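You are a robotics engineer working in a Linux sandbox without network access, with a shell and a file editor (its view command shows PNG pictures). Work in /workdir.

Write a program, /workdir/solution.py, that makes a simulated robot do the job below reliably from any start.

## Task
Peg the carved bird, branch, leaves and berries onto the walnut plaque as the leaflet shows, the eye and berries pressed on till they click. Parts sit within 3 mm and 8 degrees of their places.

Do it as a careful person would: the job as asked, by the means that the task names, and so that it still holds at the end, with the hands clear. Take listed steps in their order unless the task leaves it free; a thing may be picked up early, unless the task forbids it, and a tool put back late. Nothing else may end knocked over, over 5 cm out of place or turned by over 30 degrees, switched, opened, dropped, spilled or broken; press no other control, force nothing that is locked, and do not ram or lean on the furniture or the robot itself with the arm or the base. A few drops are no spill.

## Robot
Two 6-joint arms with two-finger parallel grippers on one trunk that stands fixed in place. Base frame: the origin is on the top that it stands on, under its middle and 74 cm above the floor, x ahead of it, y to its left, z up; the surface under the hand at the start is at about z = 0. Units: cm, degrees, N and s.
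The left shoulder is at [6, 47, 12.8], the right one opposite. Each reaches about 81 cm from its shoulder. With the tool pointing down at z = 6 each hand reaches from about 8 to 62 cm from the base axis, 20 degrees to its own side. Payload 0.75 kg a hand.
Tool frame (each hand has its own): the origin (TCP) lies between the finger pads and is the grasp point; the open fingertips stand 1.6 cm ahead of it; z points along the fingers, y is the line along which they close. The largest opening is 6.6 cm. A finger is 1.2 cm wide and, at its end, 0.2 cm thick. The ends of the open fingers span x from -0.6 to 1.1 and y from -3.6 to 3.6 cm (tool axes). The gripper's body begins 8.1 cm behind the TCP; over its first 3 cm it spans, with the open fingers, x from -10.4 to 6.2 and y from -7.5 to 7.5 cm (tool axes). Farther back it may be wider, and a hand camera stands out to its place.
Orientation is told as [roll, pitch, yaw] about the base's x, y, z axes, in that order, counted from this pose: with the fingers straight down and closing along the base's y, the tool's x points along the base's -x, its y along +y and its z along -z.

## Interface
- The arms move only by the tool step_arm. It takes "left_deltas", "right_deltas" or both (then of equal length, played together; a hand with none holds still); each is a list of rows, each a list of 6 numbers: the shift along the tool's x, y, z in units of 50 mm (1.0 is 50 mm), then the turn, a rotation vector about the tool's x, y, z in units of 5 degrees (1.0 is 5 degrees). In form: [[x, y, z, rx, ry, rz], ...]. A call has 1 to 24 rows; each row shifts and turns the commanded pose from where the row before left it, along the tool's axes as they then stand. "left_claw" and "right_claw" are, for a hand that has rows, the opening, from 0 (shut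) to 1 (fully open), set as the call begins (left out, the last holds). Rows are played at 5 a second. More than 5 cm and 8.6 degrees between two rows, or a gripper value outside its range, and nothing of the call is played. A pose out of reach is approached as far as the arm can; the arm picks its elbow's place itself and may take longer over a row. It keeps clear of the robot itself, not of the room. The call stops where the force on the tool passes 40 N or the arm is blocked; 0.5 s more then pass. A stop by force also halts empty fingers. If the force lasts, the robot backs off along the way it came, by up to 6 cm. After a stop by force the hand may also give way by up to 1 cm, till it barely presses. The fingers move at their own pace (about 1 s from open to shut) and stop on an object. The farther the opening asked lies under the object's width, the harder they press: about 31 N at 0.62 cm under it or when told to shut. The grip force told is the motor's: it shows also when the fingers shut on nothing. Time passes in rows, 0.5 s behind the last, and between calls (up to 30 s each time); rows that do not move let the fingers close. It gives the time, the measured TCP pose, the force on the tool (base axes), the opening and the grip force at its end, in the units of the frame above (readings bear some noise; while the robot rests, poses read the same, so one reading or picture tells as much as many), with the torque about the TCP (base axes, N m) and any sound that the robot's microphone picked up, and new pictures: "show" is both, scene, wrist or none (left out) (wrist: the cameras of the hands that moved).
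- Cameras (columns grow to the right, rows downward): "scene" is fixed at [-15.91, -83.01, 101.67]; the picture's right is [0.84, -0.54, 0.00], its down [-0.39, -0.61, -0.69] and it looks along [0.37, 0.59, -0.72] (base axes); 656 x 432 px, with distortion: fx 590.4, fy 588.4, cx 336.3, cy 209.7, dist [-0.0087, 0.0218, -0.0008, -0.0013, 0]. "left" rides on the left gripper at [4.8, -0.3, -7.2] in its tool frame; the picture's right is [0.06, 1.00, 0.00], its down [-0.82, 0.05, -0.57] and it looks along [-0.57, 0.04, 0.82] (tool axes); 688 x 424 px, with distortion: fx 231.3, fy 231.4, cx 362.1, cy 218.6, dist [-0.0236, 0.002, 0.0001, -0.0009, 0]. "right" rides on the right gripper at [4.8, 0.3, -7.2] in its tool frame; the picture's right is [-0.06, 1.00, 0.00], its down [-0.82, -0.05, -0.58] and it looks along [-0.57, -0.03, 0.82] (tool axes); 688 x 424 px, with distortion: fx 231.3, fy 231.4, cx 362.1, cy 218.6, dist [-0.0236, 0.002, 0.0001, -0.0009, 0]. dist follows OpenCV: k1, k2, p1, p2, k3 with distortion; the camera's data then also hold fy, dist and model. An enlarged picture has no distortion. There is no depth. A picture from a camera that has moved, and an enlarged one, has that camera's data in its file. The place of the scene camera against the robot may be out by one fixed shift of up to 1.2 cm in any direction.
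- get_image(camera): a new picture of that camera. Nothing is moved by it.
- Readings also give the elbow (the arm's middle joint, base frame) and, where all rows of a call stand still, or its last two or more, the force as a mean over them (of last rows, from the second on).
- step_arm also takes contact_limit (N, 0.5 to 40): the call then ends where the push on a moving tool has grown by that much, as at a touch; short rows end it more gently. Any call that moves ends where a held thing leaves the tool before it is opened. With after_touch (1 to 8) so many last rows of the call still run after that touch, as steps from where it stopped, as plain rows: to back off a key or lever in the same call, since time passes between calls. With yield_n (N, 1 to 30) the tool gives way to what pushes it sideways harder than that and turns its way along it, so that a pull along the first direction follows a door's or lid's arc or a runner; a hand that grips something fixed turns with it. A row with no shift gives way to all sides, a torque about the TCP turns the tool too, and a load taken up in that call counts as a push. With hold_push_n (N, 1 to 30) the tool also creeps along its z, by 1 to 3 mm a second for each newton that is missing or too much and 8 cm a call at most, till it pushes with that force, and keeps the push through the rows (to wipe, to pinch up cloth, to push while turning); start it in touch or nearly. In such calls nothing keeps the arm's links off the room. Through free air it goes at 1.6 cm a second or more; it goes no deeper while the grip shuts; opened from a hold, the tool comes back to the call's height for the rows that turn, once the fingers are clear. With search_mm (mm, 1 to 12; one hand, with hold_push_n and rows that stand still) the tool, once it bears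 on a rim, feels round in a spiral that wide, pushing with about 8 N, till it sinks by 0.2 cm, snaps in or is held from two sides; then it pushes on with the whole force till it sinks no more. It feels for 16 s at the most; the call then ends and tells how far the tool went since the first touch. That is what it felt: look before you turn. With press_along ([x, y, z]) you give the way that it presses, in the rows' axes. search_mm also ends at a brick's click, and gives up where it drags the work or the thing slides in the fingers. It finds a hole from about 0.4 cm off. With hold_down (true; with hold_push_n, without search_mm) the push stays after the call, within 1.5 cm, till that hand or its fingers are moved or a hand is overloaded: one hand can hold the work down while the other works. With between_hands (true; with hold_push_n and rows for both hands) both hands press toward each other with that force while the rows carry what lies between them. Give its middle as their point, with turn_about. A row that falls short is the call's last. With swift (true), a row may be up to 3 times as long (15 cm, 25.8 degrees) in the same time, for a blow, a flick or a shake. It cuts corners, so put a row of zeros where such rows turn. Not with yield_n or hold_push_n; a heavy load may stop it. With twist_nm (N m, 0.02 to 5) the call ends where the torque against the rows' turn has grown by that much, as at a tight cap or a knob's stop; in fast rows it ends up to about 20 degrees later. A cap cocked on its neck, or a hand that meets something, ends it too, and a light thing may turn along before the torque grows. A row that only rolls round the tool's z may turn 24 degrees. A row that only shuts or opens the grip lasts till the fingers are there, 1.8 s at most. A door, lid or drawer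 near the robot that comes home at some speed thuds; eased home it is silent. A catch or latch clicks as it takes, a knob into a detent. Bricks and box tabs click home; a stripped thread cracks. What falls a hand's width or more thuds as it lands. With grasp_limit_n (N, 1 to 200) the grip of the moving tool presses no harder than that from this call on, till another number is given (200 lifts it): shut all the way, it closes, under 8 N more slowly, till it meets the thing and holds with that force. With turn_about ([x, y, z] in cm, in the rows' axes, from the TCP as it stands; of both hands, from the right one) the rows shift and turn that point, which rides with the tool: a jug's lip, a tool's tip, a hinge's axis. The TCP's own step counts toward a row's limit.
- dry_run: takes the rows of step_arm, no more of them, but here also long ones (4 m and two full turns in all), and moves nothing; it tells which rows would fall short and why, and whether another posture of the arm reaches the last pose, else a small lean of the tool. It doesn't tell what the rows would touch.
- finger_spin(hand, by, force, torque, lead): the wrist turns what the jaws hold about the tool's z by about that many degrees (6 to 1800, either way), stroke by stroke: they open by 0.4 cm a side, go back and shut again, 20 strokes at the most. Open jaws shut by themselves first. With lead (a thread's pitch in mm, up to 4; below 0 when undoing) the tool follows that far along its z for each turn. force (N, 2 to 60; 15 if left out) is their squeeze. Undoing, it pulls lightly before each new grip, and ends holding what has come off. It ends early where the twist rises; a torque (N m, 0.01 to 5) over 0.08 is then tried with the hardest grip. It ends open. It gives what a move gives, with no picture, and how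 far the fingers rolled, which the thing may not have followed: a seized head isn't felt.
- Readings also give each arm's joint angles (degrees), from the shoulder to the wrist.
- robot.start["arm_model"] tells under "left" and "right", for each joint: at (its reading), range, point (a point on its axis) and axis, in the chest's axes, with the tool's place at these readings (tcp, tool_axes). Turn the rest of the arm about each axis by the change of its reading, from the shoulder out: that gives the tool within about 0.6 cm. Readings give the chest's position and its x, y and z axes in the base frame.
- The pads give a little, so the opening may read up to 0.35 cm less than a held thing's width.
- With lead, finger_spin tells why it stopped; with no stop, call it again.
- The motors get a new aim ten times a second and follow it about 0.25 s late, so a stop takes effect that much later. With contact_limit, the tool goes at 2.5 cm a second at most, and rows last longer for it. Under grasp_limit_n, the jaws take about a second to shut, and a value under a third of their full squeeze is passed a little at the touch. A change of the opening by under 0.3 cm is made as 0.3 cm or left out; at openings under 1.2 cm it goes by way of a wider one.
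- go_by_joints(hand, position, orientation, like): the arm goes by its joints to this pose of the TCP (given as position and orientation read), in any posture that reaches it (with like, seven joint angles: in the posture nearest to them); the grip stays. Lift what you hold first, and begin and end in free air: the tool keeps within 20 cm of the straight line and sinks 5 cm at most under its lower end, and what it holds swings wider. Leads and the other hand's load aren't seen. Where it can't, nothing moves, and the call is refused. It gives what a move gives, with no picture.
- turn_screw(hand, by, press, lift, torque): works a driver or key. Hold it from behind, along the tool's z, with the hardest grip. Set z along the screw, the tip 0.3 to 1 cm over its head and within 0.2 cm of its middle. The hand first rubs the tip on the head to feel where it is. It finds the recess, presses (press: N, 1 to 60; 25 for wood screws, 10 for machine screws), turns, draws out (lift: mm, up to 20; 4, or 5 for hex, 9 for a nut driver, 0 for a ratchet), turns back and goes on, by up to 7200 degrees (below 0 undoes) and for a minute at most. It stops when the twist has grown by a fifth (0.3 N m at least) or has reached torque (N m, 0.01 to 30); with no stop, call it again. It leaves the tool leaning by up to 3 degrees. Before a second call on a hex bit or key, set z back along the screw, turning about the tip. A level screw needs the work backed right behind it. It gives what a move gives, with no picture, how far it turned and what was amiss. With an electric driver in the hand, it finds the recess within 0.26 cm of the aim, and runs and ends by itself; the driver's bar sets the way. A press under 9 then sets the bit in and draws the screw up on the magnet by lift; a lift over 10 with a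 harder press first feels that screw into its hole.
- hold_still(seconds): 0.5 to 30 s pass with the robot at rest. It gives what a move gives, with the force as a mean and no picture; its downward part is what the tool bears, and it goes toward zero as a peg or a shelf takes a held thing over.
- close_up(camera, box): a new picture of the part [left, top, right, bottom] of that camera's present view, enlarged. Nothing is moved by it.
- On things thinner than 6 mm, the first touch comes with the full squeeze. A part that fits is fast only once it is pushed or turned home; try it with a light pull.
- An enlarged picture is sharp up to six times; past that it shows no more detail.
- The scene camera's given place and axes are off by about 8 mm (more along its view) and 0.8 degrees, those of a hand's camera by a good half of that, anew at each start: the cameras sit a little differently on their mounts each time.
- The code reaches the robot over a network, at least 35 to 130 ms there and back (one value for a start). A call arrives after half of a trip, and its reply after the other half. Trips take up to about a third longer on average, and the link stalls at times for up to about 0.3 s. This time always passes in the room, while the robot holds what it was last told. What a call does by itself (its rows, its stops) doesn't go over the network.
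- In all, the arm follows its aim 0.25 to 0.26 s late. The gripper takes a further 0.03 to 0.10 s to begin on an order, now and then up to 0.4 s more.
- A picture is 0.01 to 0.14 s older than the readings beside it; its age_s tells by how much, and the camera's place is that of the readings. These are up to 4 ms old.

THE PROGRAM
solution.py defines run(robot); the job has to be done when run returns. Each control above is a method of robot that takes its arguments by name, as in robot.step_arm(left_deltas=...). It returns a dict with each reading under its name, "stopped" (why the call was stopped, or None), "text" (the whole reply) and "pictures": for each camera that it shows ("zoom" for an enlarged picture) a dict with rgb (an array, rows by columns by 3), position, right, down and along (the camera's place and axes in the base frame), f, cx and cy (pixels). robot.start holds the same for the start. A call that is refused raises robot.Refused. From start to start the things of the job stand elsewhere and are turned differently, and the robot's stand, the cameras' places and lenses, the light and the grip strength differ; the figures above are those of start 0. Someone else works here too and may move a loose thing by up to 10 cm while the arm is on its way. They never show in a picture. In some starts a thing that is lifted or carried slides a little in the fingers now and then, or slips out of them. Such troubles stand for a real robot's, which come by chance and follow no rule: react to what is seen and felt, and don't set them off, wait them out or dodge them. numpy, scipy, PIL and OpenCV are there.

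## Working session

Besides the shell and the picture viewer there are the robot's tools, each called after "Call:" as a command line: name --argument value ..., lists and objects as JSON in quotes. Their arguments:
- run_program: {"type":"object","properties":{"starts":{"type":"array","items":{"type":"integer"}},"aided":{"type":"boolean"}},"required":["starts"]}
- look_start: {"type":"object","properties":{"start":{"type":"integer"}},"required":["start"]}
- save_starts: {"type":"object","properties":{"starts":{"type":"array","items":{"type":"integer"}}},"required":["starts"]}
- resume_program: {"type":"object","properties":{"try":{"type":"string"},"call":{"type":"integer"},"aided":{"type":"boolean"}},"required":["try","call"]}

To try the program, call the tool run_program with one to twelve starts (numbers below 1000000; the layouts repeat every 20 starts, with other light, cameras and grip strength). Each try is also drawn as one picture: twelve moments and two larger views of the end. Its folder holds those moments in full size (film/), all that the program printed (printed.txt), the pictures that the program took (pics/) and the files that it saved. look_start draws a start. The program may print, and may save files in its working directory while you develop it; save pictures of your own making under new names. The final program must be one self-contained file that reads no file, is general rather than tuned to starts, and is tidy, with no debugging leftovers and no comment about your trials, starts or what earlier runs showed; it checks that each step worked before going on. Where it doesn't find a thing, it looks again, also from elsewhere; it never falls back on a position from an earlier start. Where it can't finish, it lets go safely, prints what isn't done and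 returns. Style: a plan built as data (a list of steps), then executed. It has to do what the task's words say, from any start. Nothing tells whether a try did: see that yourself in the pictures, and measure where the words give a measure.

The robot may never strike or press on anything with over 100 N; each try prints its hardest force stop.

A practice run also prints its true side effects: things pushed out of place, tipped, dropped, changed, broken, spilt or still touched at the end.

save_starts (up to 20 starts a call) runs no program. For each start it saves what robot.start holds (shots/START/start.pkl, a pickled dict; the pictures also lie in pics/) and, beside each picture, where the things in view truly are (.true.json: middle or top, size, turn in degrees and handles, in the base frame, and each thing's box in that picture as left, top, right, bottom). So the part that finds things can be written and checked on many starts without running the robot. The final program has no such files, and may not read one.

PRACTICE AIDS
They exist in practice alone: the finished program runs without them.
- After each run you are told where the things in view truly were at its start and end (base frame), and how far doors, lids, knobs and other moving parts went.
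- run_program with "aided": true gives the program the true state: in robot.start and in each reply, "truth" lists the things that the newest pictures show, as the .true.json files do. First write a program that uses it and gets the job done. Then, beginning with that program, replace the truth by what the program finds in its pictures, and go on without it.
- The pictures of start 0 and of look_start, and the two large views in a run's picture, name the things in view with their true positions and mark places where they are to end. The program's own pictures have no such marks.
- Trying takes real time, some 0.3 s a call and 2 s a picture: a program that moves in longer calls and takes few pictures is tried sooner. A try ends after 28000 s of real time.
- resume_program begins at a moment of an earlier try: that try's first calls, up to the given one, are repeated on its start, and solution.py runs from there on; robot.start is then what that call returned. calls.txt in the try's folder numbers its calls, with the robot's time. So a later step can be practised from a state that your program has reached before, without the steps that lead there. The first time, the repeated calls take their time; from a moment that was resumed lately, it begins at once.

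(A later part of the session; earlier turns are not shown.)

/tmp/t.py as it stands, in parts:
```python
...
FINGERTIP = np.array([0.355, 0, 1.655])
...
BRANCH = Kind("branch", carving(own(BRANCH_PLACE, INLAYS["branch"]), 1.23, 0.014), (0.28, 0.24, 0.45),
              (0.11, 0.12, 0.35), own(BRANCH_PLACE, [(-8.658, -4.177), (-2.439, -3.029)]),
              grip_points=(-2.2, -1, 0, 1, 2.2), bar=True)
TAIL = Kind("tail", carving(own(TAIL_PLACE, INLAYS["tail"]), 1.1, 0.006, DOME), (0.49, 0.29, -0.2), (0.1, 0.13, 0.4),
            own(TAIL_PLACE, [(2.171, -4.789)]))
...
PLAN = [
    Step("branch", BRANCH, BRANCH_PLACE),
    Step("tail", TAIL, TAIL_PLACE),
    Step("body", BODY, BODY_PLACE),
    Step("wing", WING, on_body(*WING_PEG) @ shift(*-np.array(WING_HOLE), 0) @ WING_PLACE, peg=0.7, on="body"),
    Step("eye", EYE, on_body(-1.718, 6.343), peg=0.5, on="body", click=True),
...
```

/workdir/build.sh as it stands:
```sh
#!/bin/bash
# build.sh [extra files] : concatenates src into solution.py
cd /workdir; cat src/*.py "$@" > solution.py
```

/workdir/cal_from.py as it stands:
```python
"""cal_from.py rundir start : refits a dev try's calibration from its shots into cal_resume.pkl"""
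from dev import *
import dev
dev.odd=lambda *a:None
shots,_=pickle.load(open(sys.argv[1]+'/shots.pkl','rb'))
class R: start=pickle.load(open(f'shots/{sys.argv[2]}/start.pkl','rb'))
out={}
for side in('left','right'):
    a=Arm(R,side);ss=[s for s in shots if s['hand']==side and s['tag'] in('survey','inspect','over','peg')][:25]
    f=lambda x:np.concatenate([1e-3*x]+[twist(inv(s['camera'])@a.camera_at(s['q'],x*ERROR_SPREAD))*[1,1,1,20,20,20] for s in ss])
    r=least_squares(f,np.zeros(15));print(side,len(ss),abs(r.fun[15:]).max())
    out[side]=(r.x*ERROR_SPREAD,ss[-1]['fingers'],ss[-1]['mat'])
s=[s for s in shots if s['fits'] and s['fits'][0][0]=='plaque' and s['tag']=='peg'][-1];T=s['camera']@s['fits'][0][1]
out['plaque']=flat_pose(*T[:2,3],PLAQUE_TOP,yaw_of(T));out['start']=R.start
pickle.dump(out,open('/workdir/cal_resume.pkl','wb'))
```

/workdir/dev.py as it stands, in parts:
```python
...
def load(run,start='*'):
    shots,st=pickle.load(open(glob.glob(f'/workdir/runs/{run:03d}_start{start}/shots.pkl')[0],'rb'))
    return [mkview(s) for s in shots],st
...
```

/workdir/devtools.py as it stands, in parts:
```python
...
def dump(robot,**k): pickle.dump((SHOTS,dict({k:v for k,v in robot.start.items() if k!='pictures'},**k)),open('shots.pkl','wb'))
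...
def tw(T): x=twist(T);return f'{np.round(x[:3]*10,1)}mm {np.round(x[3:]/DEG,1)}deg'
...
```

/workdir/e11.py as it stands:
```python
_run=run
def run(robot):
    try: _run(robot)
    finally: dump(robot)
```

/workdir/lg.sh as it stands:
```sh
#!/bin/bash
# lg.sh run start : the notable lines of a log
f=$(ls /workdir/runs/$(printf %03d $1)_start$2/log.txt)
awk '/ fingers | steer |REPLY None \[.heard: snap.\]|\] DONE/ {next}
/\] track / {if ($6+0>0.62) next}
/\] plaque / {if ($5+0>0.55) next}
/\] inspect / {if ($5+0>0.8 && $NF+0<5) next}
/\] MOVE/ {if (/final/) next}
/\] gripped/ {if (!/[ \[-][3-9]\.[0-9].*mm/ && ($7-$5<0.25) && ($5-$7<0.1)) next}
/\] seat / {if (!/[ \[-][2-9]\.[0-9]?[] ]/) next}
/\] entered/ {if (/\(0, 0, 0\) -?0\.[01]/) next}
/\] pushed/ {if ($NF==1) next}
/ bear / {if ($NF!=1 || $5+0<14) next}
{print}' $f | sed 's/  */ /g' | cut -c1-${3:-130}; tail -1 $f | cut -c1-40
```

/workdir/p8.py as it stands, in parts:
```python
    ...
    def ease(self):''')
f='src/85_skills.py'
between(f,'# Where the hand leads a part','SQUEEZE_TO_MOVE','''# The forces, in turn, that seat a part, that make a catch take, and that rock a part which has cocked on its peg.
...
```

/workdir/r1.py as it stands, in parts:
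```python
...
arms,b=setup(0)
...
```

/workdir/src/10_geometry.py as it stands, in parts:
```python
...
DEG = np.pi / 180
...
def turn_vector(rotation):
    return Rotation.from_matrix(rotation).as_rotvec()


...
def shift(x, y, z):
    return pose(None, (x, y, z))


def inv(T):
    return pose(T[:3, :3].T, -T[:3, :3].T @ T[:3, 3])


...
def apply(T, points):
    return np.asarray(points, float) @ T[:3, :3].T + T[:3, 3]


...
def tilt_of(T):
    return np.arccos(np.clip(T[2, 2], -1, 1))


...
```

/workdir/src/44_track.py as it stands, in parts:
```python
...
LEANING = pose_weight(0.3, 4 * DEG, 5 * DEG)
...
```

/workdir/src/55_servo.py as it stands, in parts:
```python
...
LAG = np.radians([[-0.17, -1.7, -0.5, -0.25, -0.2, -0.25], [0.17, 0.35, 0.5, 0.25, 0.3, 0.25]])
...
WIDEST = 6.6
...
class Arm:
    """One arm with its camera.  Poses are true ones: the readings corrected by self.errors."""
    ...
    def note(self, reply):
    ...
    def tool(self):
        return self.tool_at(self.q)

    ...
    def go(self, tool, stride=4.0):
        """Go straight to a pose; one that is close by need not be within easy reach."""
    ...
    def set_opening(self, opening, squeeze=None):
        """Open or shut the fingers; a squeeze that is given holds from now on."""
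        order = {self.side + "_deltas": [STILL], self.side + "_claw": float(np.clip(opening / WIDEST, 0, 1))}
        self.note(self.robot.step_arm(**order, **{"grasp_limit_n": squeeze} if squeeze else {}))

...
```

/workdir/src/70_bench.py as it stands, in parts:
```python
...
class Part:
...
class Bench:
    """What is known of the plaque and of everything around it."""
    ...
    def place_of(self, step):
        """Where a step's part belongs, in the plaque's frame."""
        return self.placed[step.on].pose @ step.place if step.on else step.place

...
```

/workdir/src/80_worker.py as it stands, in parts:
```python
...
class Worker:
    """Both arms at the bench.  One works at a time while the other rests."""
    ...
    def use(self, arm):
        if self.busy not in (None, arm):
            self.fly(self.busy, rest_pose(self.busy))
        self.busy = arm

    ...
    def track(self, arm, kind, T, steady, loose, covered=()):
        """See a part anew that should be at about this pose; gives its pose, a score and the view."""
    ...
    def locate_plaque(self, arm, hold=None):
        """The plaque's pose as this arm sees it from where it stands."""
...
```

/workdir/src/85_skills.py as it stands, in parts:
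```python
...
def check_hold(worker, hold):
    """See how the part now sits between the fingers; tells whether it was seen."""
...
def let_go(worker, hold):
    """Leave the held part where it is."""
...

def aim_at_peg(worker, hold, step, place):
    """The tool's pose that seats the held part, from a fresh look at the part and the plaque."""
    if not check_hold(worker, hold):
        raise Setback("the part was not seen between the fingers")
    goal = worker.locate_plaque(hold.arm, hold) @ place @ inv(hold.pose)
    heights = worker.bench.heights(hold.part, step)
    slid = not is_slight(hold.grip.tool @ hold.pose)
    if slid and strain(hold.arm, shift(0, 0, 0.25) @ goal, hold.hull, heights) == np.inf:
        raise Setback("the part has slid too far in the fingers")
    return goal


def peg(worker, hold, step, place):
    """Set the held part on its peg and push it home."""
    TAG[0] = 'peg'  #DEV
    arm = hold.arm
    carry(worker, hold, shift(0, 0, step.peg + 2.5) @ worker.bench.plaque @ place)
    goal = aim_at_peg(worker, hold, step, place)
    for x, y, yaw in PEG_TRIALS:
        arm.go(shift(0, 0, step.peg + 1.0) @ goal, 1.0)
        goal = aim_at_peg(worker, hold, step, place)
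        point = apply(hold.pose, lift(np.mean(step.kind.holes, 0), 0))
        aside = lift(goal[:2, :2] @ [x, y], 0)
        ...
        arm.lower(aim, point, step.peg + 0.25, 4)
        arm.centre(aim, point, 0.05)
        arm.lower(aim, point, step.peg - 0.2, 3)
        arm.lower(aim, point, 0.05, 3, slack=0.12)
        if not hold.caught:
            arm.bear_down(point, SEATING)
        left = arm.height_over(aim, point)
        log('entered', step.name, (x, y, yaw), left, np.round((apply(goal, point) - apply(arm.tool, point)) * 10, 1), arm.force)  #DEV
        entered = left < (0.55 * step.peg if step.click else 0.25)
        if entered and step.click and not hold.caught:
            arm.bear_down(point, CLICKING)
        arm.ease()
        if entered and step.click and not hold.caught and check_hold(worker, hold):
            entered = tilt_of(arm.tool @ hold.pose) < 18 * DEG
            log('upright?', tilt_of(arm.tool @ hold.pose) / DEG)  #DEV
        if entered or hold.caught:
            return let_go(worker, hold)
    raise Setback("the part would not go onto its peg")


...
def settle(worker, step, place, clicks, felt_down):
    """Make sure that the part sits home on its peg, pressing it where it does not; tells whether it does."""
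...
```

```bash
cd /workdir && python cal_from.py runs/058_start132 132 && cat > e17.py <<'E'
class Proxy:
    def __init__(self,robot,start): self._r=robot;self.start=start
    def __getattr__(self,n): return getattr(self._r,n)
def run(robot):
    C=pickle.load(open('/workdir/cal_resume.pkl','rb'));px=Proxy(robot,C['start'])
    arms=[Arm(px,s) for s in('left','right')]
    now=robot.hold_still(seconds=0.5)
    for a in arms:
        a.errors,a.fingers,a.mat=C[a.side];a.note(now);a.aim=a.q+LAG.mean(0)
    worker=Worker(arms,Bench(C['plaque']));worker.busy=arm=arms[0];b=worker.bench
    TAG[0]='x'
    try:
        b.placed['branch']=Part(BRANCH,b.place_of(PLAN[0]))
        step=PLAN[1];place=b.place_of(step)
        print('tool',np.round(apply(arm.tool,FINGERTIP),2),np.round(turn_vector(arm.tool[:3,:3])/DEG,1),'tilt',tilt_of(arm.tool)/DEG,arm.force,arm.opening)
        P=worker.locate_plaque(arm)
        print('plaque',np.round(P[:3,3],2),tilt_of(P)/DEG)
        T,score,view=worker.track(arm,TAIL,shift(0,0,.3)@P@place,LEANING,LEANING)
        print('tail',score,tw(inv(P@place)@T))
        arm.set_opening(arm.opening+1.0)
        T,score,view=worker.track(arm,TAIL,T,LEANING,LEANING)
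        print('tail let go',score,tw(inv(P@place)@T))
        arm.go(shift(0,0,3.5)@arm.tool,1.0);arm.set_opening(WIDEST)
        print('settle',settle(worker,step,place,0,False))
        worker.use(None)
    except (Failure,Setback) as e: print(e)
    finally: dump(px)
E
./build.sh devtools.py e17.py
```

```text
left 25 2.2924429501358645e-06
right 25 1.770250327881584e-06
```

Call:
resume_program --try "057_start132" --call 174

```text
start 132: the program ran to its end; ended at 262 s after 38 calls; force stops 0; side effects: none; picture: runs/060_start132/film.png
truly, at the start (base frame, cm): carved branch middle [49.1, -19.2, 2.0], turned -85.0 degrees; carved bird body middle [28.0, 21.4, 2.4], turned -171.0 degrees; carved tail middle [30.7, 31.8, 2.0], turned -15.0 degrees; carved wing middle [47.7, 35.1, 1.9], turned -13.0 degrees; carved leaf middle [18.8, -9.3, 0.8], turned -85.0 degrees; carved leaf middle [24.7, -29.5, 2.0], turned -98.0 degrees; carved leaf middle [15.8, -24.2, 0.8], turned 50.0 degrees; carved leaf middle [23.7, -17.3, 2.0], turned -121.0 degrees; carved leaf middle [32.8, -20.8, 2.0], turned 28.0 degrees; eye bead middle [38.1, 19.0, 1.7], turned 167.0 degrees; wooden berry middle [47.0, -6.6, 2.0], turned -108.0 degrees; wooden berry middle [45.6, -33.1, 2.0], turned -56.0 degrees; wooden berry middle [33.0, -26.8, 2.0], turned 85.0 degrees; walnut plaque middle [32.7, 0.0, 2.6], turned -90.0 degrees; bird plaque project board middle [36.2, 0.0, 1.0], turned -90.0 degrees; duster middle [28.5, -44.2, 1.9], its own corners [[37.2, -44.5, 0.1], [25.9, -50.6, 0.1], [28.7, -39.4, 0.1], [34.9, -42.9, 3.6]], 17% lying open
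truly, at the end (base frame, cm): carved branch middle [28.8, 5.4, 3.8], turned -90.0 degrees; carved bird body middle [28.0, 21.4, 2.4], turned -171.0 degrees; carved tail middle [28.3, -2.4, 3.8], turned -90.0 degrees; carved wing middle [47.7, 35.1, 1.9], turned -13.0 degrees; carved leaf middle [18.8, -9.3, 0.8], turned -85.0 degrees; carved leaf middle [24.7, -29.6, 2.0], turned -98.0 degrees; carved leaf middle [15.8, -24.2, 0.8], turned 50.0 degrees; carved leaf middle [23.7, -17.3, 2.0], turned -121.0 degrees; carved leaf middle [32.8, -20.8, 2.0], turned 28.0 degrees; eye bead middle [38.1, 19.0, 1.7], turned 167.0 degrees; wooden berry middle [47.0, -6.6, 2.0], turned -108.0 degrees; wooden berry middle [45.6, -33.1, 2.0], turned -55.0 degrees; wooden berry middle [33.0, -26.8, 2.0], turned 85.0 degrees; duster middle [28.5, -44.2, 1.9], its own corners [[37.2, -44.5, 0.1], [25.9, -50.6, 0.1], [28.7, -39.4, 0.1], [34.9, -42.9, 3.6]], 17% lying open; walnut plaque middle [32.7, -0.1, 2.6], turned -90.0 degrees; bird plaque project board middle [36.2, 0.0, 1.0], turned -90.0 degrees
tool [28.33 -1.91  3.51] [177.   27.2  -0.3] tilt 179.0448814189168 [-6.1 12.9  3.7] 2.16
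plaque [32.74  0.23  3.01] 0.15224217138282845
tail 0.8674052521079995 [-0.2  0.2  4.4]mm [ 0.5  8.8 -0.2]deg
tail let go 0.8006974639344623 [-0.2  0.1  0.3]mm [ 0.1  1.8 -0. ]deg
settle True
```

```bash
cd /workdir && cp -r src src_bak12 && python - <<'E'
p='src/85_skills.py';s=open(p).read()
def sub(a,b):
    global s
    assert s.count(a)==1,a
    s=s.replace(a,b)
sub('''    """Set the held part on its peg and push it home."""
''','''    """Set the held part on its peg, push it home and let go; tells whether it was felt to be down.

    A part that wedges part way is let go too: it then slides on by itself, whereas a pull would lift the plaque.
    """
''')
sub('''        entered = left < (0.55 * step.peg if step.click else 0.25)
''','''        entered, down = left < (0.55 if step.click else 0.62) * step.peg, left < 0.25 and not step.click
''')
sub('''        if entered and step.click and not hold.caught and check_hold(worker, hold):
''','''        if entered and not down and not hold.caught and check_hold(worker, hold):
''')
sub('''        if entered or hold.caught:
            return let_go(worker, hold)
''','''        if entered or hold.caught:
            let_go(worker, hold)
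            return down
''')
sub('''    peg(worker, hold, step, place)
    if not settle(worker, step, place, clicks, True):
''','''    felt_down = peg(worker, hold, step, place)
    if not settle(worker, step, place, clicks, felt_down):
''')
open(p,'w').write(s)
E
diff src_bak12/85_skills.py src/85_skills.py; ./build.sh devtools.py e11.py
```

```text
178c178,181
<     """Set the held part on its peg and push it home."""
---
>     """Set the held part on its peg, push it home and let go; tells whether it was felt to be down.
> 
>     A part that wedges part way is let go too: it then slides on by itself, whereas a pull would lift the plaque.
>     """
197c200
<         entered = left < (0.55 * step.peg if step.click else 0.25)
---
>         entered, down = left < (0.55 if step.click else 0.62) * step.peg, left < 0.25 and not step.click
201c204
<         if entered and step.click and not hold.caught and check_hold(worker, hold):
---
>         if entered and not down and not hold.caught and check_hold(worker, hold):
205c208,209
<             return let_go(worker, hold)
---
>             let_go(worker, hold)
>             return down
367,368c371,372
<     peg(worker, hold, step, place)
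<     if not settle(worker, step, place, clicks, True):
---
>     felt_down = peg(worker, hold, step, place)
>     if not settle(worker, step, place, clicks, felt_down):
```

Call:
run_program --starts '[133,134,135,136,137,138,139,140]'

```text
start 133: the program ran to its end; ended at 882 s after 818 calls; force stops 0; side effects: none; picture: runs/061_start133/film.png
truly, at the start (base frame, cm): carved branch middle [34.6, -20.3, 2.0], turned -32.0 degrees; carved bird body middle [15.7, 7.2, 1.2], turned -116.0 degrees; carved tail middle [21.1, 30.5, 2.0], turned 90.0 degrees; carved wing middle [44.0, 25.9, 1.9], turned 77.0 degrees; carved leaf middle [21.5, -20.2, 2.0], turned 38.0 degrees; carved leaf middle [21.2, -29.1, 2.0], turned -106.0 degrees; carved leaf middle [31.2, -29.5, 2.0], turned -70.0 degrees; carved leaf middle [48.4, -14.0, 2.0], turned 95.0 degrees; eye bead middle [46.5, 21.6, 1.7], turned 30.0 degrees; wooden berry middle [49.5, -8.5, 2.0], turned 8.0 degrees; wooden berry middle [35.9, -28.7, 2.0], turned -40.0 degrees; wooden berry middle [47.4, -37.0, 0.8], turned 0.0 degrees; walnut plaque middle [32.7, 0.0, 2.6], turned -90.0 degrees; bird plaque project board middle [36.2, 0.0, 1.0], turned -90.0 degrees; leaflet middle [63.5, 0.0, 13.3], turned -90.0 degrees; duster middle [28.5, -44.2, 1.9], its own corners [[37.2, -44.5, 0.1], [25.9, -50.6, 0.1], [28.7, -39.4, 0.1], [34.9, -42.9, 3.6]], 17% lying open
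truly, at the end (base frame, cm): carved branch middle [28.9, 5.6, 3.8], turned -90.0 degrees; carved bird body middle [35.5, 1.0, 4.2], turned -89.0 degrees; carved tail middle [28.3, -2.3, 3.8], turned -89.0 degrees; carved wing middle [34.1, -0.3, 5.3], turned -92.0 degrees; carved leaf middle [33.7, -9.4, 3.8], turned -80.0 degrees; carved leaf middle [38.1, -6.1, 3.8], turned -40.0 degrees; carved leaf middle [27.7, -9.2, 3.8], turned -125.0 degrees; carved leaf middle [37.7, 8.5, 3.8], turned 40.0 degrees; carved leaf middle [32.7, 8.1, 3.8], turned 70.0 degrees; eye bead middle [39.0, 1.8, 5.1], turned -56.0 degrees; wooden berry middle [33.9, -4.6, 3.8], turned 98.0 degrees; wooden berry middle [25.9, 5.0, 3.8], turned 175.0 degrees; wooden berry middle [30.5, -5.3, 3.8], turned 123.0 degrees; duster middle [28.5, -44.2, 1.9], its own corners [[37.2, -44.5, 0.1], [25.9, -50.6, 0.1], [28.7, -39.4, 0.1], [34.9, -42.9, 3.6]], 17% lying open; yellow plug middle [11.5, -65.3, 0.7], turned -90.0 degrees; walnut plaque middle [32.7, 0.1, 2.6], turned -90.0 degrees
All parts are on the plaque.

start 134: the program ran to its end; ended at 979 s after 859 calls; force stops 0; side effects: none; picture: runs/061_start134/film.png
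truly, at the start (base frame, cm): carved branch middle [48.0, 4.9, 2.0], turned 101.0 degrees; carved bird body middle [16.1, 6.6, 1.2], turned -166.0 degrees; carved tail middle [25.2, 32.7, 2.0], turned -82.0 degrees; carved wing middle [43.3, 28.3, 1.9], turned -54.0 degrees; carved leaf middle [29.5, -20.6, 2.0], turned -114.0 degrees; carved leaf middle [19.1, -32.1, 1.4], turned -62.0 degrees; carved leaf middle [17.3, -20.3, 0.8], turned 4.0 degrees; carved leaf middle [17.0, -13.0, 0.8], turned 83.0 degrees; carved leaf middle [48.6, -12.8, 2.0], turned -102.0 degrees; eye bead middle [46.8, 20.3, 1.7], turned -7.0 degrees; wooden berry middle [37.2, -18.0, 2.0], turned -102.0 degrees; wooden berry middle [37.6, -25.4, 2.0], turned -21.0 degrees; walnut plaque middle [32.7, 0.0, 2.6], turned -90.0 degrees; bird plaque project board middle [36.2, 0.0, 1.0], turned -90.0 degrees; leaflet middle [63.5, 0.0, 13.3], turned -90.0 degrees; duster middle [28.5, -44.2, 1.9], its own corners [[37.2, -44.5, 0.1], [25.9, -50.6, 0.1], [28.7, -39.4, 0.1], [35.0, -42.8, 3.6]], 17% lying open
truly, at the end (base frame, cm): carved branch middle [28.8, 5.5, 3.8], turned -90.0 degrees; carved bird body middle [35.5, 1.0, 4.2], turned -89.0 degrees; carved tail middle [28.3, -2.3, 3.8], turned -90.0 degrees; carved wing middle [34.0, -0.3, 5.3], turned -89.0 degrees; carved leaf middle [32.7, 8.1, 3.8], turned 71.0 degrees; carved leaf middle [27.7, -9.2, 3.8], turned -125.0 degrees; carved leaf middle [38.1, -6.2, 3.8], turned -39.0 degrees; carved leaf middle [33.7, -9.3, 3.8], turned -81.0 degrees; carved leaf middle [37.6, 8.5, 3.8], turned 40.0 degrees; eye bead middle [38.9, 1.8, 5.1], turned -91.0 degrees; wooden berry middle [25.8, 5.1, 3.8], turned 108.0 degrees; wooden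 berry middle [33.9, -4.6, 3.8], turned 96.0 degrees; wooden berry middle [30.5, -5.3, 3.8], turned 169.0 degrees; duster middle [28.5, -44.2, 1.9], its own corners [[37.2, -44.5, 0.1], [25.9, -50.6, 0.1], [28.7, -39.4, 0.1], [35.0, -42.8, 3.6]], 17% lying open; yellow plug middle [11.5, -65.3, 0.7], turned -90.0 degrees; walnut plaque middle [32.7, 0.1, 2.6], turned -90.0 degrees
Setback with the berry 3: the part was not seen clearly from the hand.
All parts are on the plaque.

start 135: the program ran to its end; ended at 903 s after 789 calls; force stops 0; side effects: none; picture: runs/061_start135/film.png
truly, at the start (base frame, cm): carved branch middle [47.4, 1.1, 2.0], turned -98.0 degrees; carved bird body middle [30.2, 21.3, 2.4], turned -84.0 degrees; carved tail middle [26.4, 37.0, 1.6], turned -169.0 degrees; carved wing middle [43.1, 26.6, 1.9], turned 101.0 degrees; carved leaf middle [31.7, -28.8, 2.0], turned 69.0 degrees; carved leaf middle [22.8, -31.3, 2.0], turned -10.0 degrees; carved leaf middle [16.4, -26.8, 0.8], turned 129.0 degrees; carved leaf middle [16.6, -33.4, 0.8], turned 112.0 degrees; carved leaf middle [46.7, -22.0, 2.0], turned 11.0 degrees; eye bead middle [44.8, 16.8, 1.7], turned 155.0 degrees; wooden berry middle [47.3, -9.7, 2.0], turned -50.0 degrees; wooden berry middle [50.7, -30.0, 2.0], turned -10.0 degrees; wooden berry middle [40.8, -33.7, 2.0], turned 167.0 degrees; walnut plaque middle [32.7, 0.0, 2.6], turned -90.0 degrees; bird plaque project board middle [36.2, 0.0, 1.0], turned -90.0 degrees; leaflet middle [63.5, 0.0, 13.3], turned -90.0 degrees
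truly, at the end (base frame, cm): carved branch middle [28.7, 5.4, 3.8], turned -90.0 degrees; carved bird body middle [35.5, 0.8, 4.2], turned -89.0 degrees; carved tail middle [28.2, -2.4, 3.8], turned -90.0 degrees; carved wing middle [34.0, -0.4, 5.3], turned -91.0 degrees; carved leaf middle [32.6, 7.9, 3.8], turned 70.0 degrees; carved leaf middle [38.1, -6.4, 3.8], turned -40.0 degrees; carved leaf middle [27.6, -9.4, 3.8], turned -125.0 degrees; carved leaf middle [33.6, -9.6, 3.8], turned -80.0 degrees; carved leaf middle [37.6, 8.3, 3.8], turned 39.0 degrees; eye bead middle [38.9, 1.7, 5.1], turned 59.0 degrees; wooden berry middle [33.8, -4.8, 3.8], turned 73.0 degrees; wooden berry middle [30.4, -5.5, 3.8], turned 46.0 degrees; wooden berry middle [25.8, 4.9, 3.8], turned -161.0 degrees; duster middle [28.5, -44.2, 1.9], its own corners [[37.2, -44.5, 0.1], [25.9, -50.6, 0.1], [28.7, -39.4, 0.1], [35.0, -42.8, 3.6]], 17% lying open; yellow plug middle [11.5, -65.3, 0.7], turned -90.0 degrees; walnut plaque middle [32.6, -0.1, 2.6], turned -90.0 degrees
Setback with the leaf 3: the part has slid too far in the fingers.
All parts are on the plaque.

start 136: the program ran to its end; ended at 880 s after 812 calls; force stops 0; side effects: none; picture: runs/061_start136/film.png
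truly, at the start (base frame, cm): carved branch middle [47.4, 1.0, 2.0], turned -98.0 degrees; carved bird body middle [15.9, 14.0, 1.8], turned -127.0 degrees; carved tail middle [24.9, 29.8, 2.0], turned -179.0 degrees; carved wing middle [43.4, 34.1, 1.9], turned 47.0 degrees; carved leaf middle [25.9, -28.2, 2.0], turned -174.0 degrees; carved leaf middle [17.2, -32.6, 0.8], turned -91.0 degrees; carved leaf middle [17.4, -8.8, 1.1], turned 130.0 degrees; carved leaf middle [18.4, -21.4, 1.2], turned 90.0 degrees; carved leaf middle [38.2, -17.4, 2.0], turned 87.0 degrees; eye bead middle [45.7, 17.3, 1.7], turned -13.0 degrees; wooden berry middle [46.8, -20.1, 2.0], turned -49.0 degrees; wooden berry middle [41.8, -29.8, 2.0], turned 69.0 degrees; wooden berry middle [42.2, -34.6, 2.0], turned -80.0 degrees; walnut plaque middle [32.7, 0.0, 2.6], turned -90.0 degrees; bird plaque project board middle [36.2, 0.0, 1.0], turned -90.0 degrees; leaflet middle [63.9, -1.4, 13.3], turned -89.0 degrees
truly, at the end (base frame, cm): carved branch middle [28.8, 5.6, 3.8], turned -90.0 degrees; carved bird body middle [35.5, 1.0, 4.2], turned -89.0 degrees; carved tail middle [28.2, -2.2, 3.8], turned -90.0 degrees; carved wing middle [34.0, -0.3, 5.3], turned -89.0 degrees; carved leaf middle [32.6, 8.1, 3.8], turned 70.0 degrees; carved leaf middle [38.0, -6.2, 3.8], turned -38.0 degrees; carved leaf middle [33.6, -9.4, 3.8], turned -80.0 degrees; carved leaf middle [27.6, -9.2, 3.8], turned -125.0 degrees; carved leaf middle [37.7, 8.5, 3.8], turned 41.0 degrees; eye bead middle [38.9, 1.8, 5.1], turned -83.0 degrees; wooden berry middle [25.8, 5.1, 3.8], turned 128.0 degrees; wooden berry middle [33.8, -4.6, 3.8], turned -168.0 degrees; wooden berry middle [30.4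, -5.3, 3.8], turned -33.0 degrees; duster middle [28.5, -44.2, 1.9], its own corners [[37.2, -44.5, 0.1], [25.9, -50.6, 0.1], [28.7, -39.4, 0.1], [34.9, -42.9, 3.6]], 17% lying open; yellow plug middle [11.5, -65.3, 0.7], turned -90.0 degrees; walnut plaque middle [32.6, 0.1, 2.6], turned -90.0 degrees
All parts are on the plaque.

start 137: the program ran to its end; ended at 889 s after 809 calls; force stops 1, the hardest at 40 N; side effects: none; picture: runs/061_start137/film.png
truly, at the start (base frame, cm): carved branch middle [49.9, 0.3, 2.0], turned 92.0 degrees; carved bird body middle [25.3, 22.5, 2.4], turned 86.0 degrees; carved tail middle [29.1, 35.3, 2.0], turned 175.0 degrees; carved wing middle [44.7, 26.2, 1.9], turned -75.0 degrees; carved leaf middle [31.5, -17.3, 2.0], turned -72.0 degrees; carved leaf middle [19.3, -33.0, 1.6], turned 9.0 degrees; carved leaf middle [15.6, -16.6, 0.8], turned 65.0 degrees; carved leaf middle [37.7, -20.5, 2.0], turned -85.0 degrees; eye bead middle [49.8, -9.6, 1.7], turned 66.0 degrees; wooden berry middle [42.1, -16.4, 2.0], turned 146.0 degrees; wooden berry middle [41.7, -27.8, 2.0], turned 19.0 degrees; walnut plaque middle [32.7, 0.0, 2.6], turned -90.0 degrees; bird plaque project board middle [36.2, 0.0, 1.0], turned -90.0 degrees; leaflet middle [63.7, 1.4, 13.3], turned -89.0 degrees; duster middle [28.5, -44.2, 1.9], its own corners [[37.2, -44.5, 0.1], [25.9, -50.6, 0.1], [28.7, -39.4, 0.1], [34.9, -42.8, 3.7]], 17% lying open
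truly, at the end (base frame, cm): carved branch middle [28.8, 5.5, 3.8], turned -89.0 degrees; carved bird body middle [35.6, 1.0, 4.2], turned -90.0 degrees; carved tail middle [28.4, -2.3, 3.8], turned -88.0 degrees; carved wing middle [34.2, -0.2, 5.3], turned -90.0 degrees; carved leaf middle [37.7, 8.6, 3.8], turned 41.0 degrees; carved leaf middle [38.2, -6.1, 3.8], turned -39.0 degrees; carved leaf middle [33.9, -9.3, 3.8], turned -79.0 degrees; carved leaf middle [27.8, -9.2, 3.8], turned -124.0 degrees; carved leaf middle [32.7, 8.1, 3.8], turned 71.0 degrees; eye bead middle [39.1, 1.8, 5.1], turned 98.0 degrees; wooden berry middle [25.9, 5.0, 3.8], turned -7.0 degrees; wooden berry middle [34.0, -4.6, 3.8], turned 139.0 degrees; wooden berry middle [30.6, -5.3, 3.8], turned 85.0 degrees; duster middle [28.5, -44.2, 1.9], its own corners [[37.2, -44.5, 0.1], [25.9, -50.6, 0.1], [28.7, -39.4, 0.1], [34.9, -42.8, 3.7]], 17% lying open; yellow plug middle [11.5, -65.3, 0.7], turned -90.0 degrees; walnut plaque middle [32.8, 0.1, 2.6], turned -89.0 degrees
All parts are on the plaque.

start 138: the program ran to its end; ended at 933 s after 863 calls; force stops 0; side effects: none; picture: runs/061_start138/film.png
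truly, at the start (base frame, cm): carved branch middle [47.4, 2.5, 2.0], turned -75.0 degrees; carved bird body middle [24.6, 18.7, 2.4], turned -85.0 degrees; carved tail middle [24.9, 37.5, 1.5], turned 105.0 degrees; carved wing middle [41.5, 25.7, 1.9], turned -125.0 degrees; carved leaf middle [18.2, -5.9, 0.8], turned -86.0 degrees; carved leaf middle [30.2, -16.9, 2.0], turned 52.0 degrees; carved leaf middle [15.8, -15.2, 0.8], turned -97.0 degrees; carved leaf middle [31.2, -29.5, 2.0], turned -70.0 degrees; carved leaf middle [50.1, -15.3, 2.0], turned 67.0 degrees; eye bead middle [50.0, 16.7, 1.7], turned 13.0 degrees; wooden berry middle [45.4, -10.5, 2.0], turned -50.0 degrees; wooden berry middle [51.0, -28.0, 2.0], turned 134.0 degrees; wooden berry middle [48.5, -22.4, 2.0], turned 60.0 degrees; walnut plaque middle [32.7, 0.0, 2.6], turned -90.0 degrees; bird plaque project board middle [36.2, 0.0, 1.0], turned -90.0 degrees; leaflet middle [63.8, 1.6, 13.3], turned -90.0 degrees
truly, at the end (base frame, cm): carved branch middle [28.9, 5.6, 3.8], turned -90.0 degrees; carved bird body middle [35.6, 1.0, 4.2], turned -90.0 degrees; carved tail middle [28.3, -2.3, 3.8], turned -90.0 degrees; carved wing middle [34.2, -0.3, 5.3], turned -91.0 degrees; carved leaf middle [33.8, -9.4, 3.8], turned -80.0 degrees; carved leaf middle [37.7, 8.5, 3.8], turned 40.0 degrees; carved leaf middle [27.8, -9.2, 3.8], turned -125.0 degrees; carved leaf middle [32.8, 8.1, 3.8], turned 70.0 degrees; carved leaf middle [38.2, -6.1, 3.8], turned -40.0 degrees; eye bead middle [39.1, 1.8, 5.1], turned -92.0 degrees; wooden berry middle [34.0, -4.6, 3.8], turned 72.0 degrees; wooden berry middle [30.6, -5.3, 3.8], turned -88.0 degrees; wooden berry middle [25.9, 5.0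, 3.8], turned -142.0 degrees; duster middle [28.5, -44.2, 1.9], its own corners [[37.2, -44.5, 0.1], [25.9, -50.6, 0.1], [28.7, -39.4, 0.1], [34.9, -42.9, 3.6]], 17% lying open; walnut plaque middle [32.8, 0.1, 2.6], turned -90.0 degrees; bird plaque project board middle [36.2, 0.0, 1.0], turned -90.0 degrees
Setback with the berry 3: the part has slid too far in the fingers.
All parts are on the plaque.

start 139: the program ran to its end; ended at 934 s after 816 calls; force stops 0; side effects: none; picture: runs/061_start139/film.png
truly, at the start (base frame, cm): carved branch middle [49.2, 0.1, 2.0], turned 80.0 degrees; carved bird body middle [26.4, 19.2, 2.4], turned 91.0 degrees; carved tail middle [19.2, 33.1, 1.6], turned 101.0 degrees; carved wing middle [42.3, 30.0, 1.9], turned -77.0 degrees; carved leaf middle [27.9, -21.3, 2.0], turned -26.0 degrees; carved leaf middle [16.9, -29.3, 0.8], turned 86.0 degrees; carved leaf middle [18.0, -6.0, 0.8], turned 141.0 degrees; carved leaf middle [31.2, -29.5, 2.0], turned -70.0 degrees; carved leaf middle [38.1, -18.2, 2.0], turned 143.0 degrees; eye bead middle [44.7, 12.9, 1.7], turned -155.0 degrees; wooden berry middle [45.0, -15.5, 2.0], turned 71.0 degrees; wooden berry middle [51.9, -34.3, 2.0], turned -167.0 degrees; wooden berry middle [37.7, -26.9, 2.0], turned 87.0 degrees; walnut plaque middle [32.7, 0.0, 2.6], turned -90.0 degrees; bird plaque project board middle [36.2, 0.0, 1.0], turned -90.0 degrees; leaflet middle [64.0, -0.2, 13.3], turned -91.0 degrees
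truly, at the end (base frame, cm): carved branch middle [28.8, 5.4, 3.8], turned -89.0 degrees; carved bird body middle [35.6, 0.9, 4.2], turned -89.0 degrees; carved tail middle [28.3, -2.5, 3.8], turned -89.0 degrees; carved wing middle [34.1, -0.4, 5.3], turned -90.0 degrees; carved leaf middle [38.2, -6.2, 3.8], turned -40.0 degrees; carved leaf middle [33.8, -9.4, 3.8], turned -79.0 degrees; carved leaf middle [27.8, -9.3, 3.8], turned -124.0 degrees; carved leaf middle [37.6, 8.4, 3.8], turned 41.0 degrees; carved leaf middle [32.6, 8.0, 3.8], turned 71.0 degrees; eye bead middle [39.0, 1.8, 5.1], turned 109.0 degrees; wooden berry middle [25.9, 4.9, 3.8], turned 102.0 degrees; wooden berry middle [30.6, -5.5, 3.8], turned -111.0 degrees; wooden berry middle [34.0, -4.7, 3.8], turned -154.0 degrees; duster middle [28.5, -44.2, 1.9], its own corners [[37.2, -44.5, 0.1], [25.9, -50.6, 0.1], [28.7, -39.4, 0.1], [35.0, -42.8, 3.6]], 17% lying open; walnut plaque middle [32.7, 0.0, 2.6], turned -89.0 degrees; yellow plug middle [11.5, -70.7, 0.7], turned -90.0 degrees
All parts are on the plaque.

start 140: the program ran to its end; ended at 874 s after 753 calls; force stops 0; side effects: none; picture: runs/061_start140/film.png
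truly, at the start (base frame, cm): carved branch middle [47.2, 1.7, 2.0], turned 81.0 degrees; carved bird body middle [23.5, 23.5, 2.4], turned 16.0 degrees; carved tail middle [31.7, 39.2, 0.8], turned -74.0 degrees; carved wing middle [44.0, 24.9, 1.9], turned 171.0 degrees; carved leaf middle [21.1, -18.8, 2.0], turned 28.0 degrees; carved leaf middle [30.7, -22.8, 2.0], turned 92.0 degrees; carved leaf middle [17.6, -32.5, 0.8], turned -14.0 degrees; carved leaf middle [31.2, -29.5, 2.0], turned -70.0 degrees; carved leaf middle [49.3, -13.1, 2.0], turned 137.0 degrees; eye bead middle [38.9, 16.5, 1.7], turned -70.0 degrees; wooden berry middle [47.7, -7.8, 2.0], turned 60.0 degrees; wooden berry middle [36.4, -23.1, 2.0], turned -151.0 degrees; wooden berry middle [48.1, -32.6, 2.0], turned 175.0 degrees; walnut plaque middle [32.7, 0.0, 2.6], turned -90.0 degrees; bird plaque project board middle [36.2, 0.0, 1.0], turned -90.0 degrees; duster middle [28.5, -44.2, 1.9], its own corners [[37.2, -44.5, 0.1], [25.9, -50.6, 0.1], [28.7, -39.4, 0.1], [35.0, -42.8, 3.6]], 17% lying open
truly, at the end (base frame, cm): carved branch middle [29.0, 5.5, 3.8], turned -90.0 degrees; carved bird body middle [35.6, 0.9, 4.2], turned -89.0 degrees; carved tail middle [28.4, -2.3, 3.8], turned -90.0 degrees; carved wing middle [34.2, -0.3, 5.3], turned -90.0 degrees; carved leaf middle [38.2, -6.2, 3.8], turned -40.0 degrees; carved leaf middle [37.8, 8.4, 3.8], turned 40.0 degrees; carved leaf middle [27.8, -9.2, 3.8], turned -125.0 degrees; carved leaf middle [32.8, 8.1, 3.8], turned 71.0 degrees; carved leaf middle [33.8, -9.4, 3.8], turned -80.0 degrees; eye bead middle [39.1, 1.8, 5.1], turned -165.0 degrees; wooden berry middle [34.0, -4.7, 3.8], turned 155.0 degrees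; wooden berry middle [26.0, 5.0, 3.8], turned 59.0 degrees; wooden berry middle [30.6, -5.4, 3.8], turned 72.0 degrees; duster middle [28.5, -44.2, 1.9], its own corners [[37.2, -44.5, 0.1], [25.9, -50.6, 0.1], [28.7, -39.4, 0.1], [35.0, -42.8, 3.6]], 17% lying open; walnut plaque middle [32.8, 0.0, 2.6], turned -90.0 degrees; bird plaque project board middle [36.2, 0.0, 1.0], turned -90.0 degrees
Setback with the tail: the part was not seen clearly from the hand.
All parts are on the plaque.
```

```bash
cd /workdir && for s in 133 134 135 136 137 138 139 140; do echo "== $s"; ./lg.sh 61 $s 120 | grep -E "entered|upright|pressed|REPLY|STOP|SETBACK|UNSEATED|bear" ; done
```

```text
== 133
[283 s69 329s] upright? 5.58
[306 s72 354s] pressed 0.01 [ 5.7 -8.7 20. ] 180.0
== 134
[146 s41 208s] entered tail (0, 0, 0) 0.77 [ 0.2 0.2 -7.7] [ 0.3 -1.4 15.8]
[310 s70 367s] entered eye (0, 0, 0) -0.2 [-0.7 0.4 2. ] [-1.9 -0.3 11. ]
[314 s71 370s] upright? 1.43
[330 s74 391s] bear 14 [38.2 1.54 5.55] [-10.3 11.5 16.6] 1
[330 s74 391s] pressed -0.05 [-10.3 11.5 16.6] 180.0
[760 s147 878s] SETBACK the part was not seen clearly from the hand
== 135
[285 s70 364s] upright? 1.55
[307 s73 390s] pressed -0.03 [-9.9 13.7 11.9] 180.0
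[441 s96 541s] SETBACK the part has slid too far in the fingers
[739 s146 855s] upright? 2.36
[760 s149 876s] pressed 0.11 [ 2. 6.1 15.1] 180.0
== 136
[139 s41 192s] entered tail (0, 0, 0) 0.25 [-0.1 -0.9 -2.5] [-5.1 11.8 9.5]
[141 s42 193s] upright? 1.1
[164 s45 219s] pressed 0.02 [ -5.5 -13.6 11.5] 180.0
[321 s73 370s] upright? 0.87
[340 s76 392s] bear 17 [39.03 2.17 5.59] [ 2.2 -3.2 24.1] 1
[340 s76 392s] pressed -0.01 [ 2.2 -3.2 24.1] 180.0
== 137
[314 s69 371s] upright? 2.25
[340 s72 402s] REPLY stopped in row 1 (left hand): the force on the tool passed its limit at 40 N (the readings are from
[340 s72 402s] STOP [] [ 55. 51. 39. -3. 92. 146.] [[55.0, 54.0, 42.0, -3.0, 92.0, 146.0]]
[340 s72 402s] bear 29 [39.17 1.78 5.64] [ 15.2 -22.8 8.2] 1
[340 s72 402s] pressed 0.04 [ 15.2 -22.8 8.2] 180.0
[498 s101 569s] entered leaf 3 (0, 0, 0) -0.2 [0.6 0.4 2. ] [-5.3 -7.3 16.8]
== 138
[153 s41 204s] entered tail (0, 0, 0) -0.26 [-1.4 -1.4 2.6] [-7.4 17.2 10.3]
[666 s132 737s] entered berry 1 (0, 0, 0) 0.21 [-1.7 -1.1 -2.1] [ 7.3 18.6 19.6]
[670 s133 740s] upright? 2.7
[692 s136 766s] pressed 0.02 [-4.1 8. 8.7] 180.0
[728 s143 806s] entered berry 2 (0, 0, 0) -0.2 [ 0.2 -0. 2. ] [ 8.3 11.1 16.2]
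[774 s150 851s] entered berry 3 (0, 0, 0) 0.36 [-1.8 -4. -3.6] [ 5.3 9.6 16.1]
[778 s151 853s] upright? 25.04
[781 s153 856s] SETBACK the part has slid too far in the fingers
== 139
[719 s139 838s] entered berry 2 (0, 0, 0) 0.85 [-0.1 -0.7 -8.5] [ -7.7 -11.8 13.7]
== 140
[95 s32 152s] entered branch (0, 0, 0) 0.69 [-0.2 0.3 -6.9] [-4.9 12.6 8.9]
[132 s38 193s] SETBACK the part was not seen clearly from the hand
[677 s139 797s] entered berry 2 (0, 0, 0) 0.2 [ 0.3 -0.5 -2. ] [0.3 1.9 8.6]
```

```bash
cd /workdir && python tidy.py && cp solution.py final_v6.py && diff final_v5.py final_v6.py; wc -l solution.py; grep -nE "open\(|pickle|log\(|#DEV|TAG|truth|imread|start [0-9]" solution.py | head; python -m pyflakes solution.py 2>&1 | head -5; awk 'length>120' solution.py | wc -l
```

```text
undefined set()
unused set()
unused attrs set()
2212 lines
1950c1950,1953
<     """Set the held part on its peg and push it home."""
---
>     """Set the held part on its peg, push it home and let go; tells whether it was felt to be down.
> 
>     A part that wedges part way is let go too: it then slides on by itself, whereas a pull would lift the plaque.
>     """
1967c1970
<         entered = left < (0.55 * step.peg if step.click else 0.25)
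---
>         entered, down = left < (0.55 if step.click else 0.62) * step.peg, left < 0.25 and not step.click
1971c1974
<         if entered and step.click and not hold.caught and check_hold(worker, hold):
---
>         if entered and not down and not hold.caught and check_hold(worker, hold):
1974c1977,1978
<             return let_go(worker, hold)
---
>             let_go(worker, hold)
>             return down
2127,2128c2131,2132
<     peg(worker, hold, step, place)
<     if not settle(worker, step, place, clicks, True):
---
>     felt_down = peg(worker, hold, step, place)
>     if not settle(worker, step, place, clicks, felt_down):
2212 solution.py
138:        red, green, blue = np.moveaxis(np.log(self.rgb + 8), -1, 0)
264:    light = np.log(np.maximum(light, 0) + 20)
281:    light = np.log(view.rgb[..., 1] + 10)
2034:    path = max(paths, key=lambda path: np.log(0.1 + height_at(room, points + path[:, None]).clip(0, 8)).sum())
python3.13: No module named pyflakes
0
```

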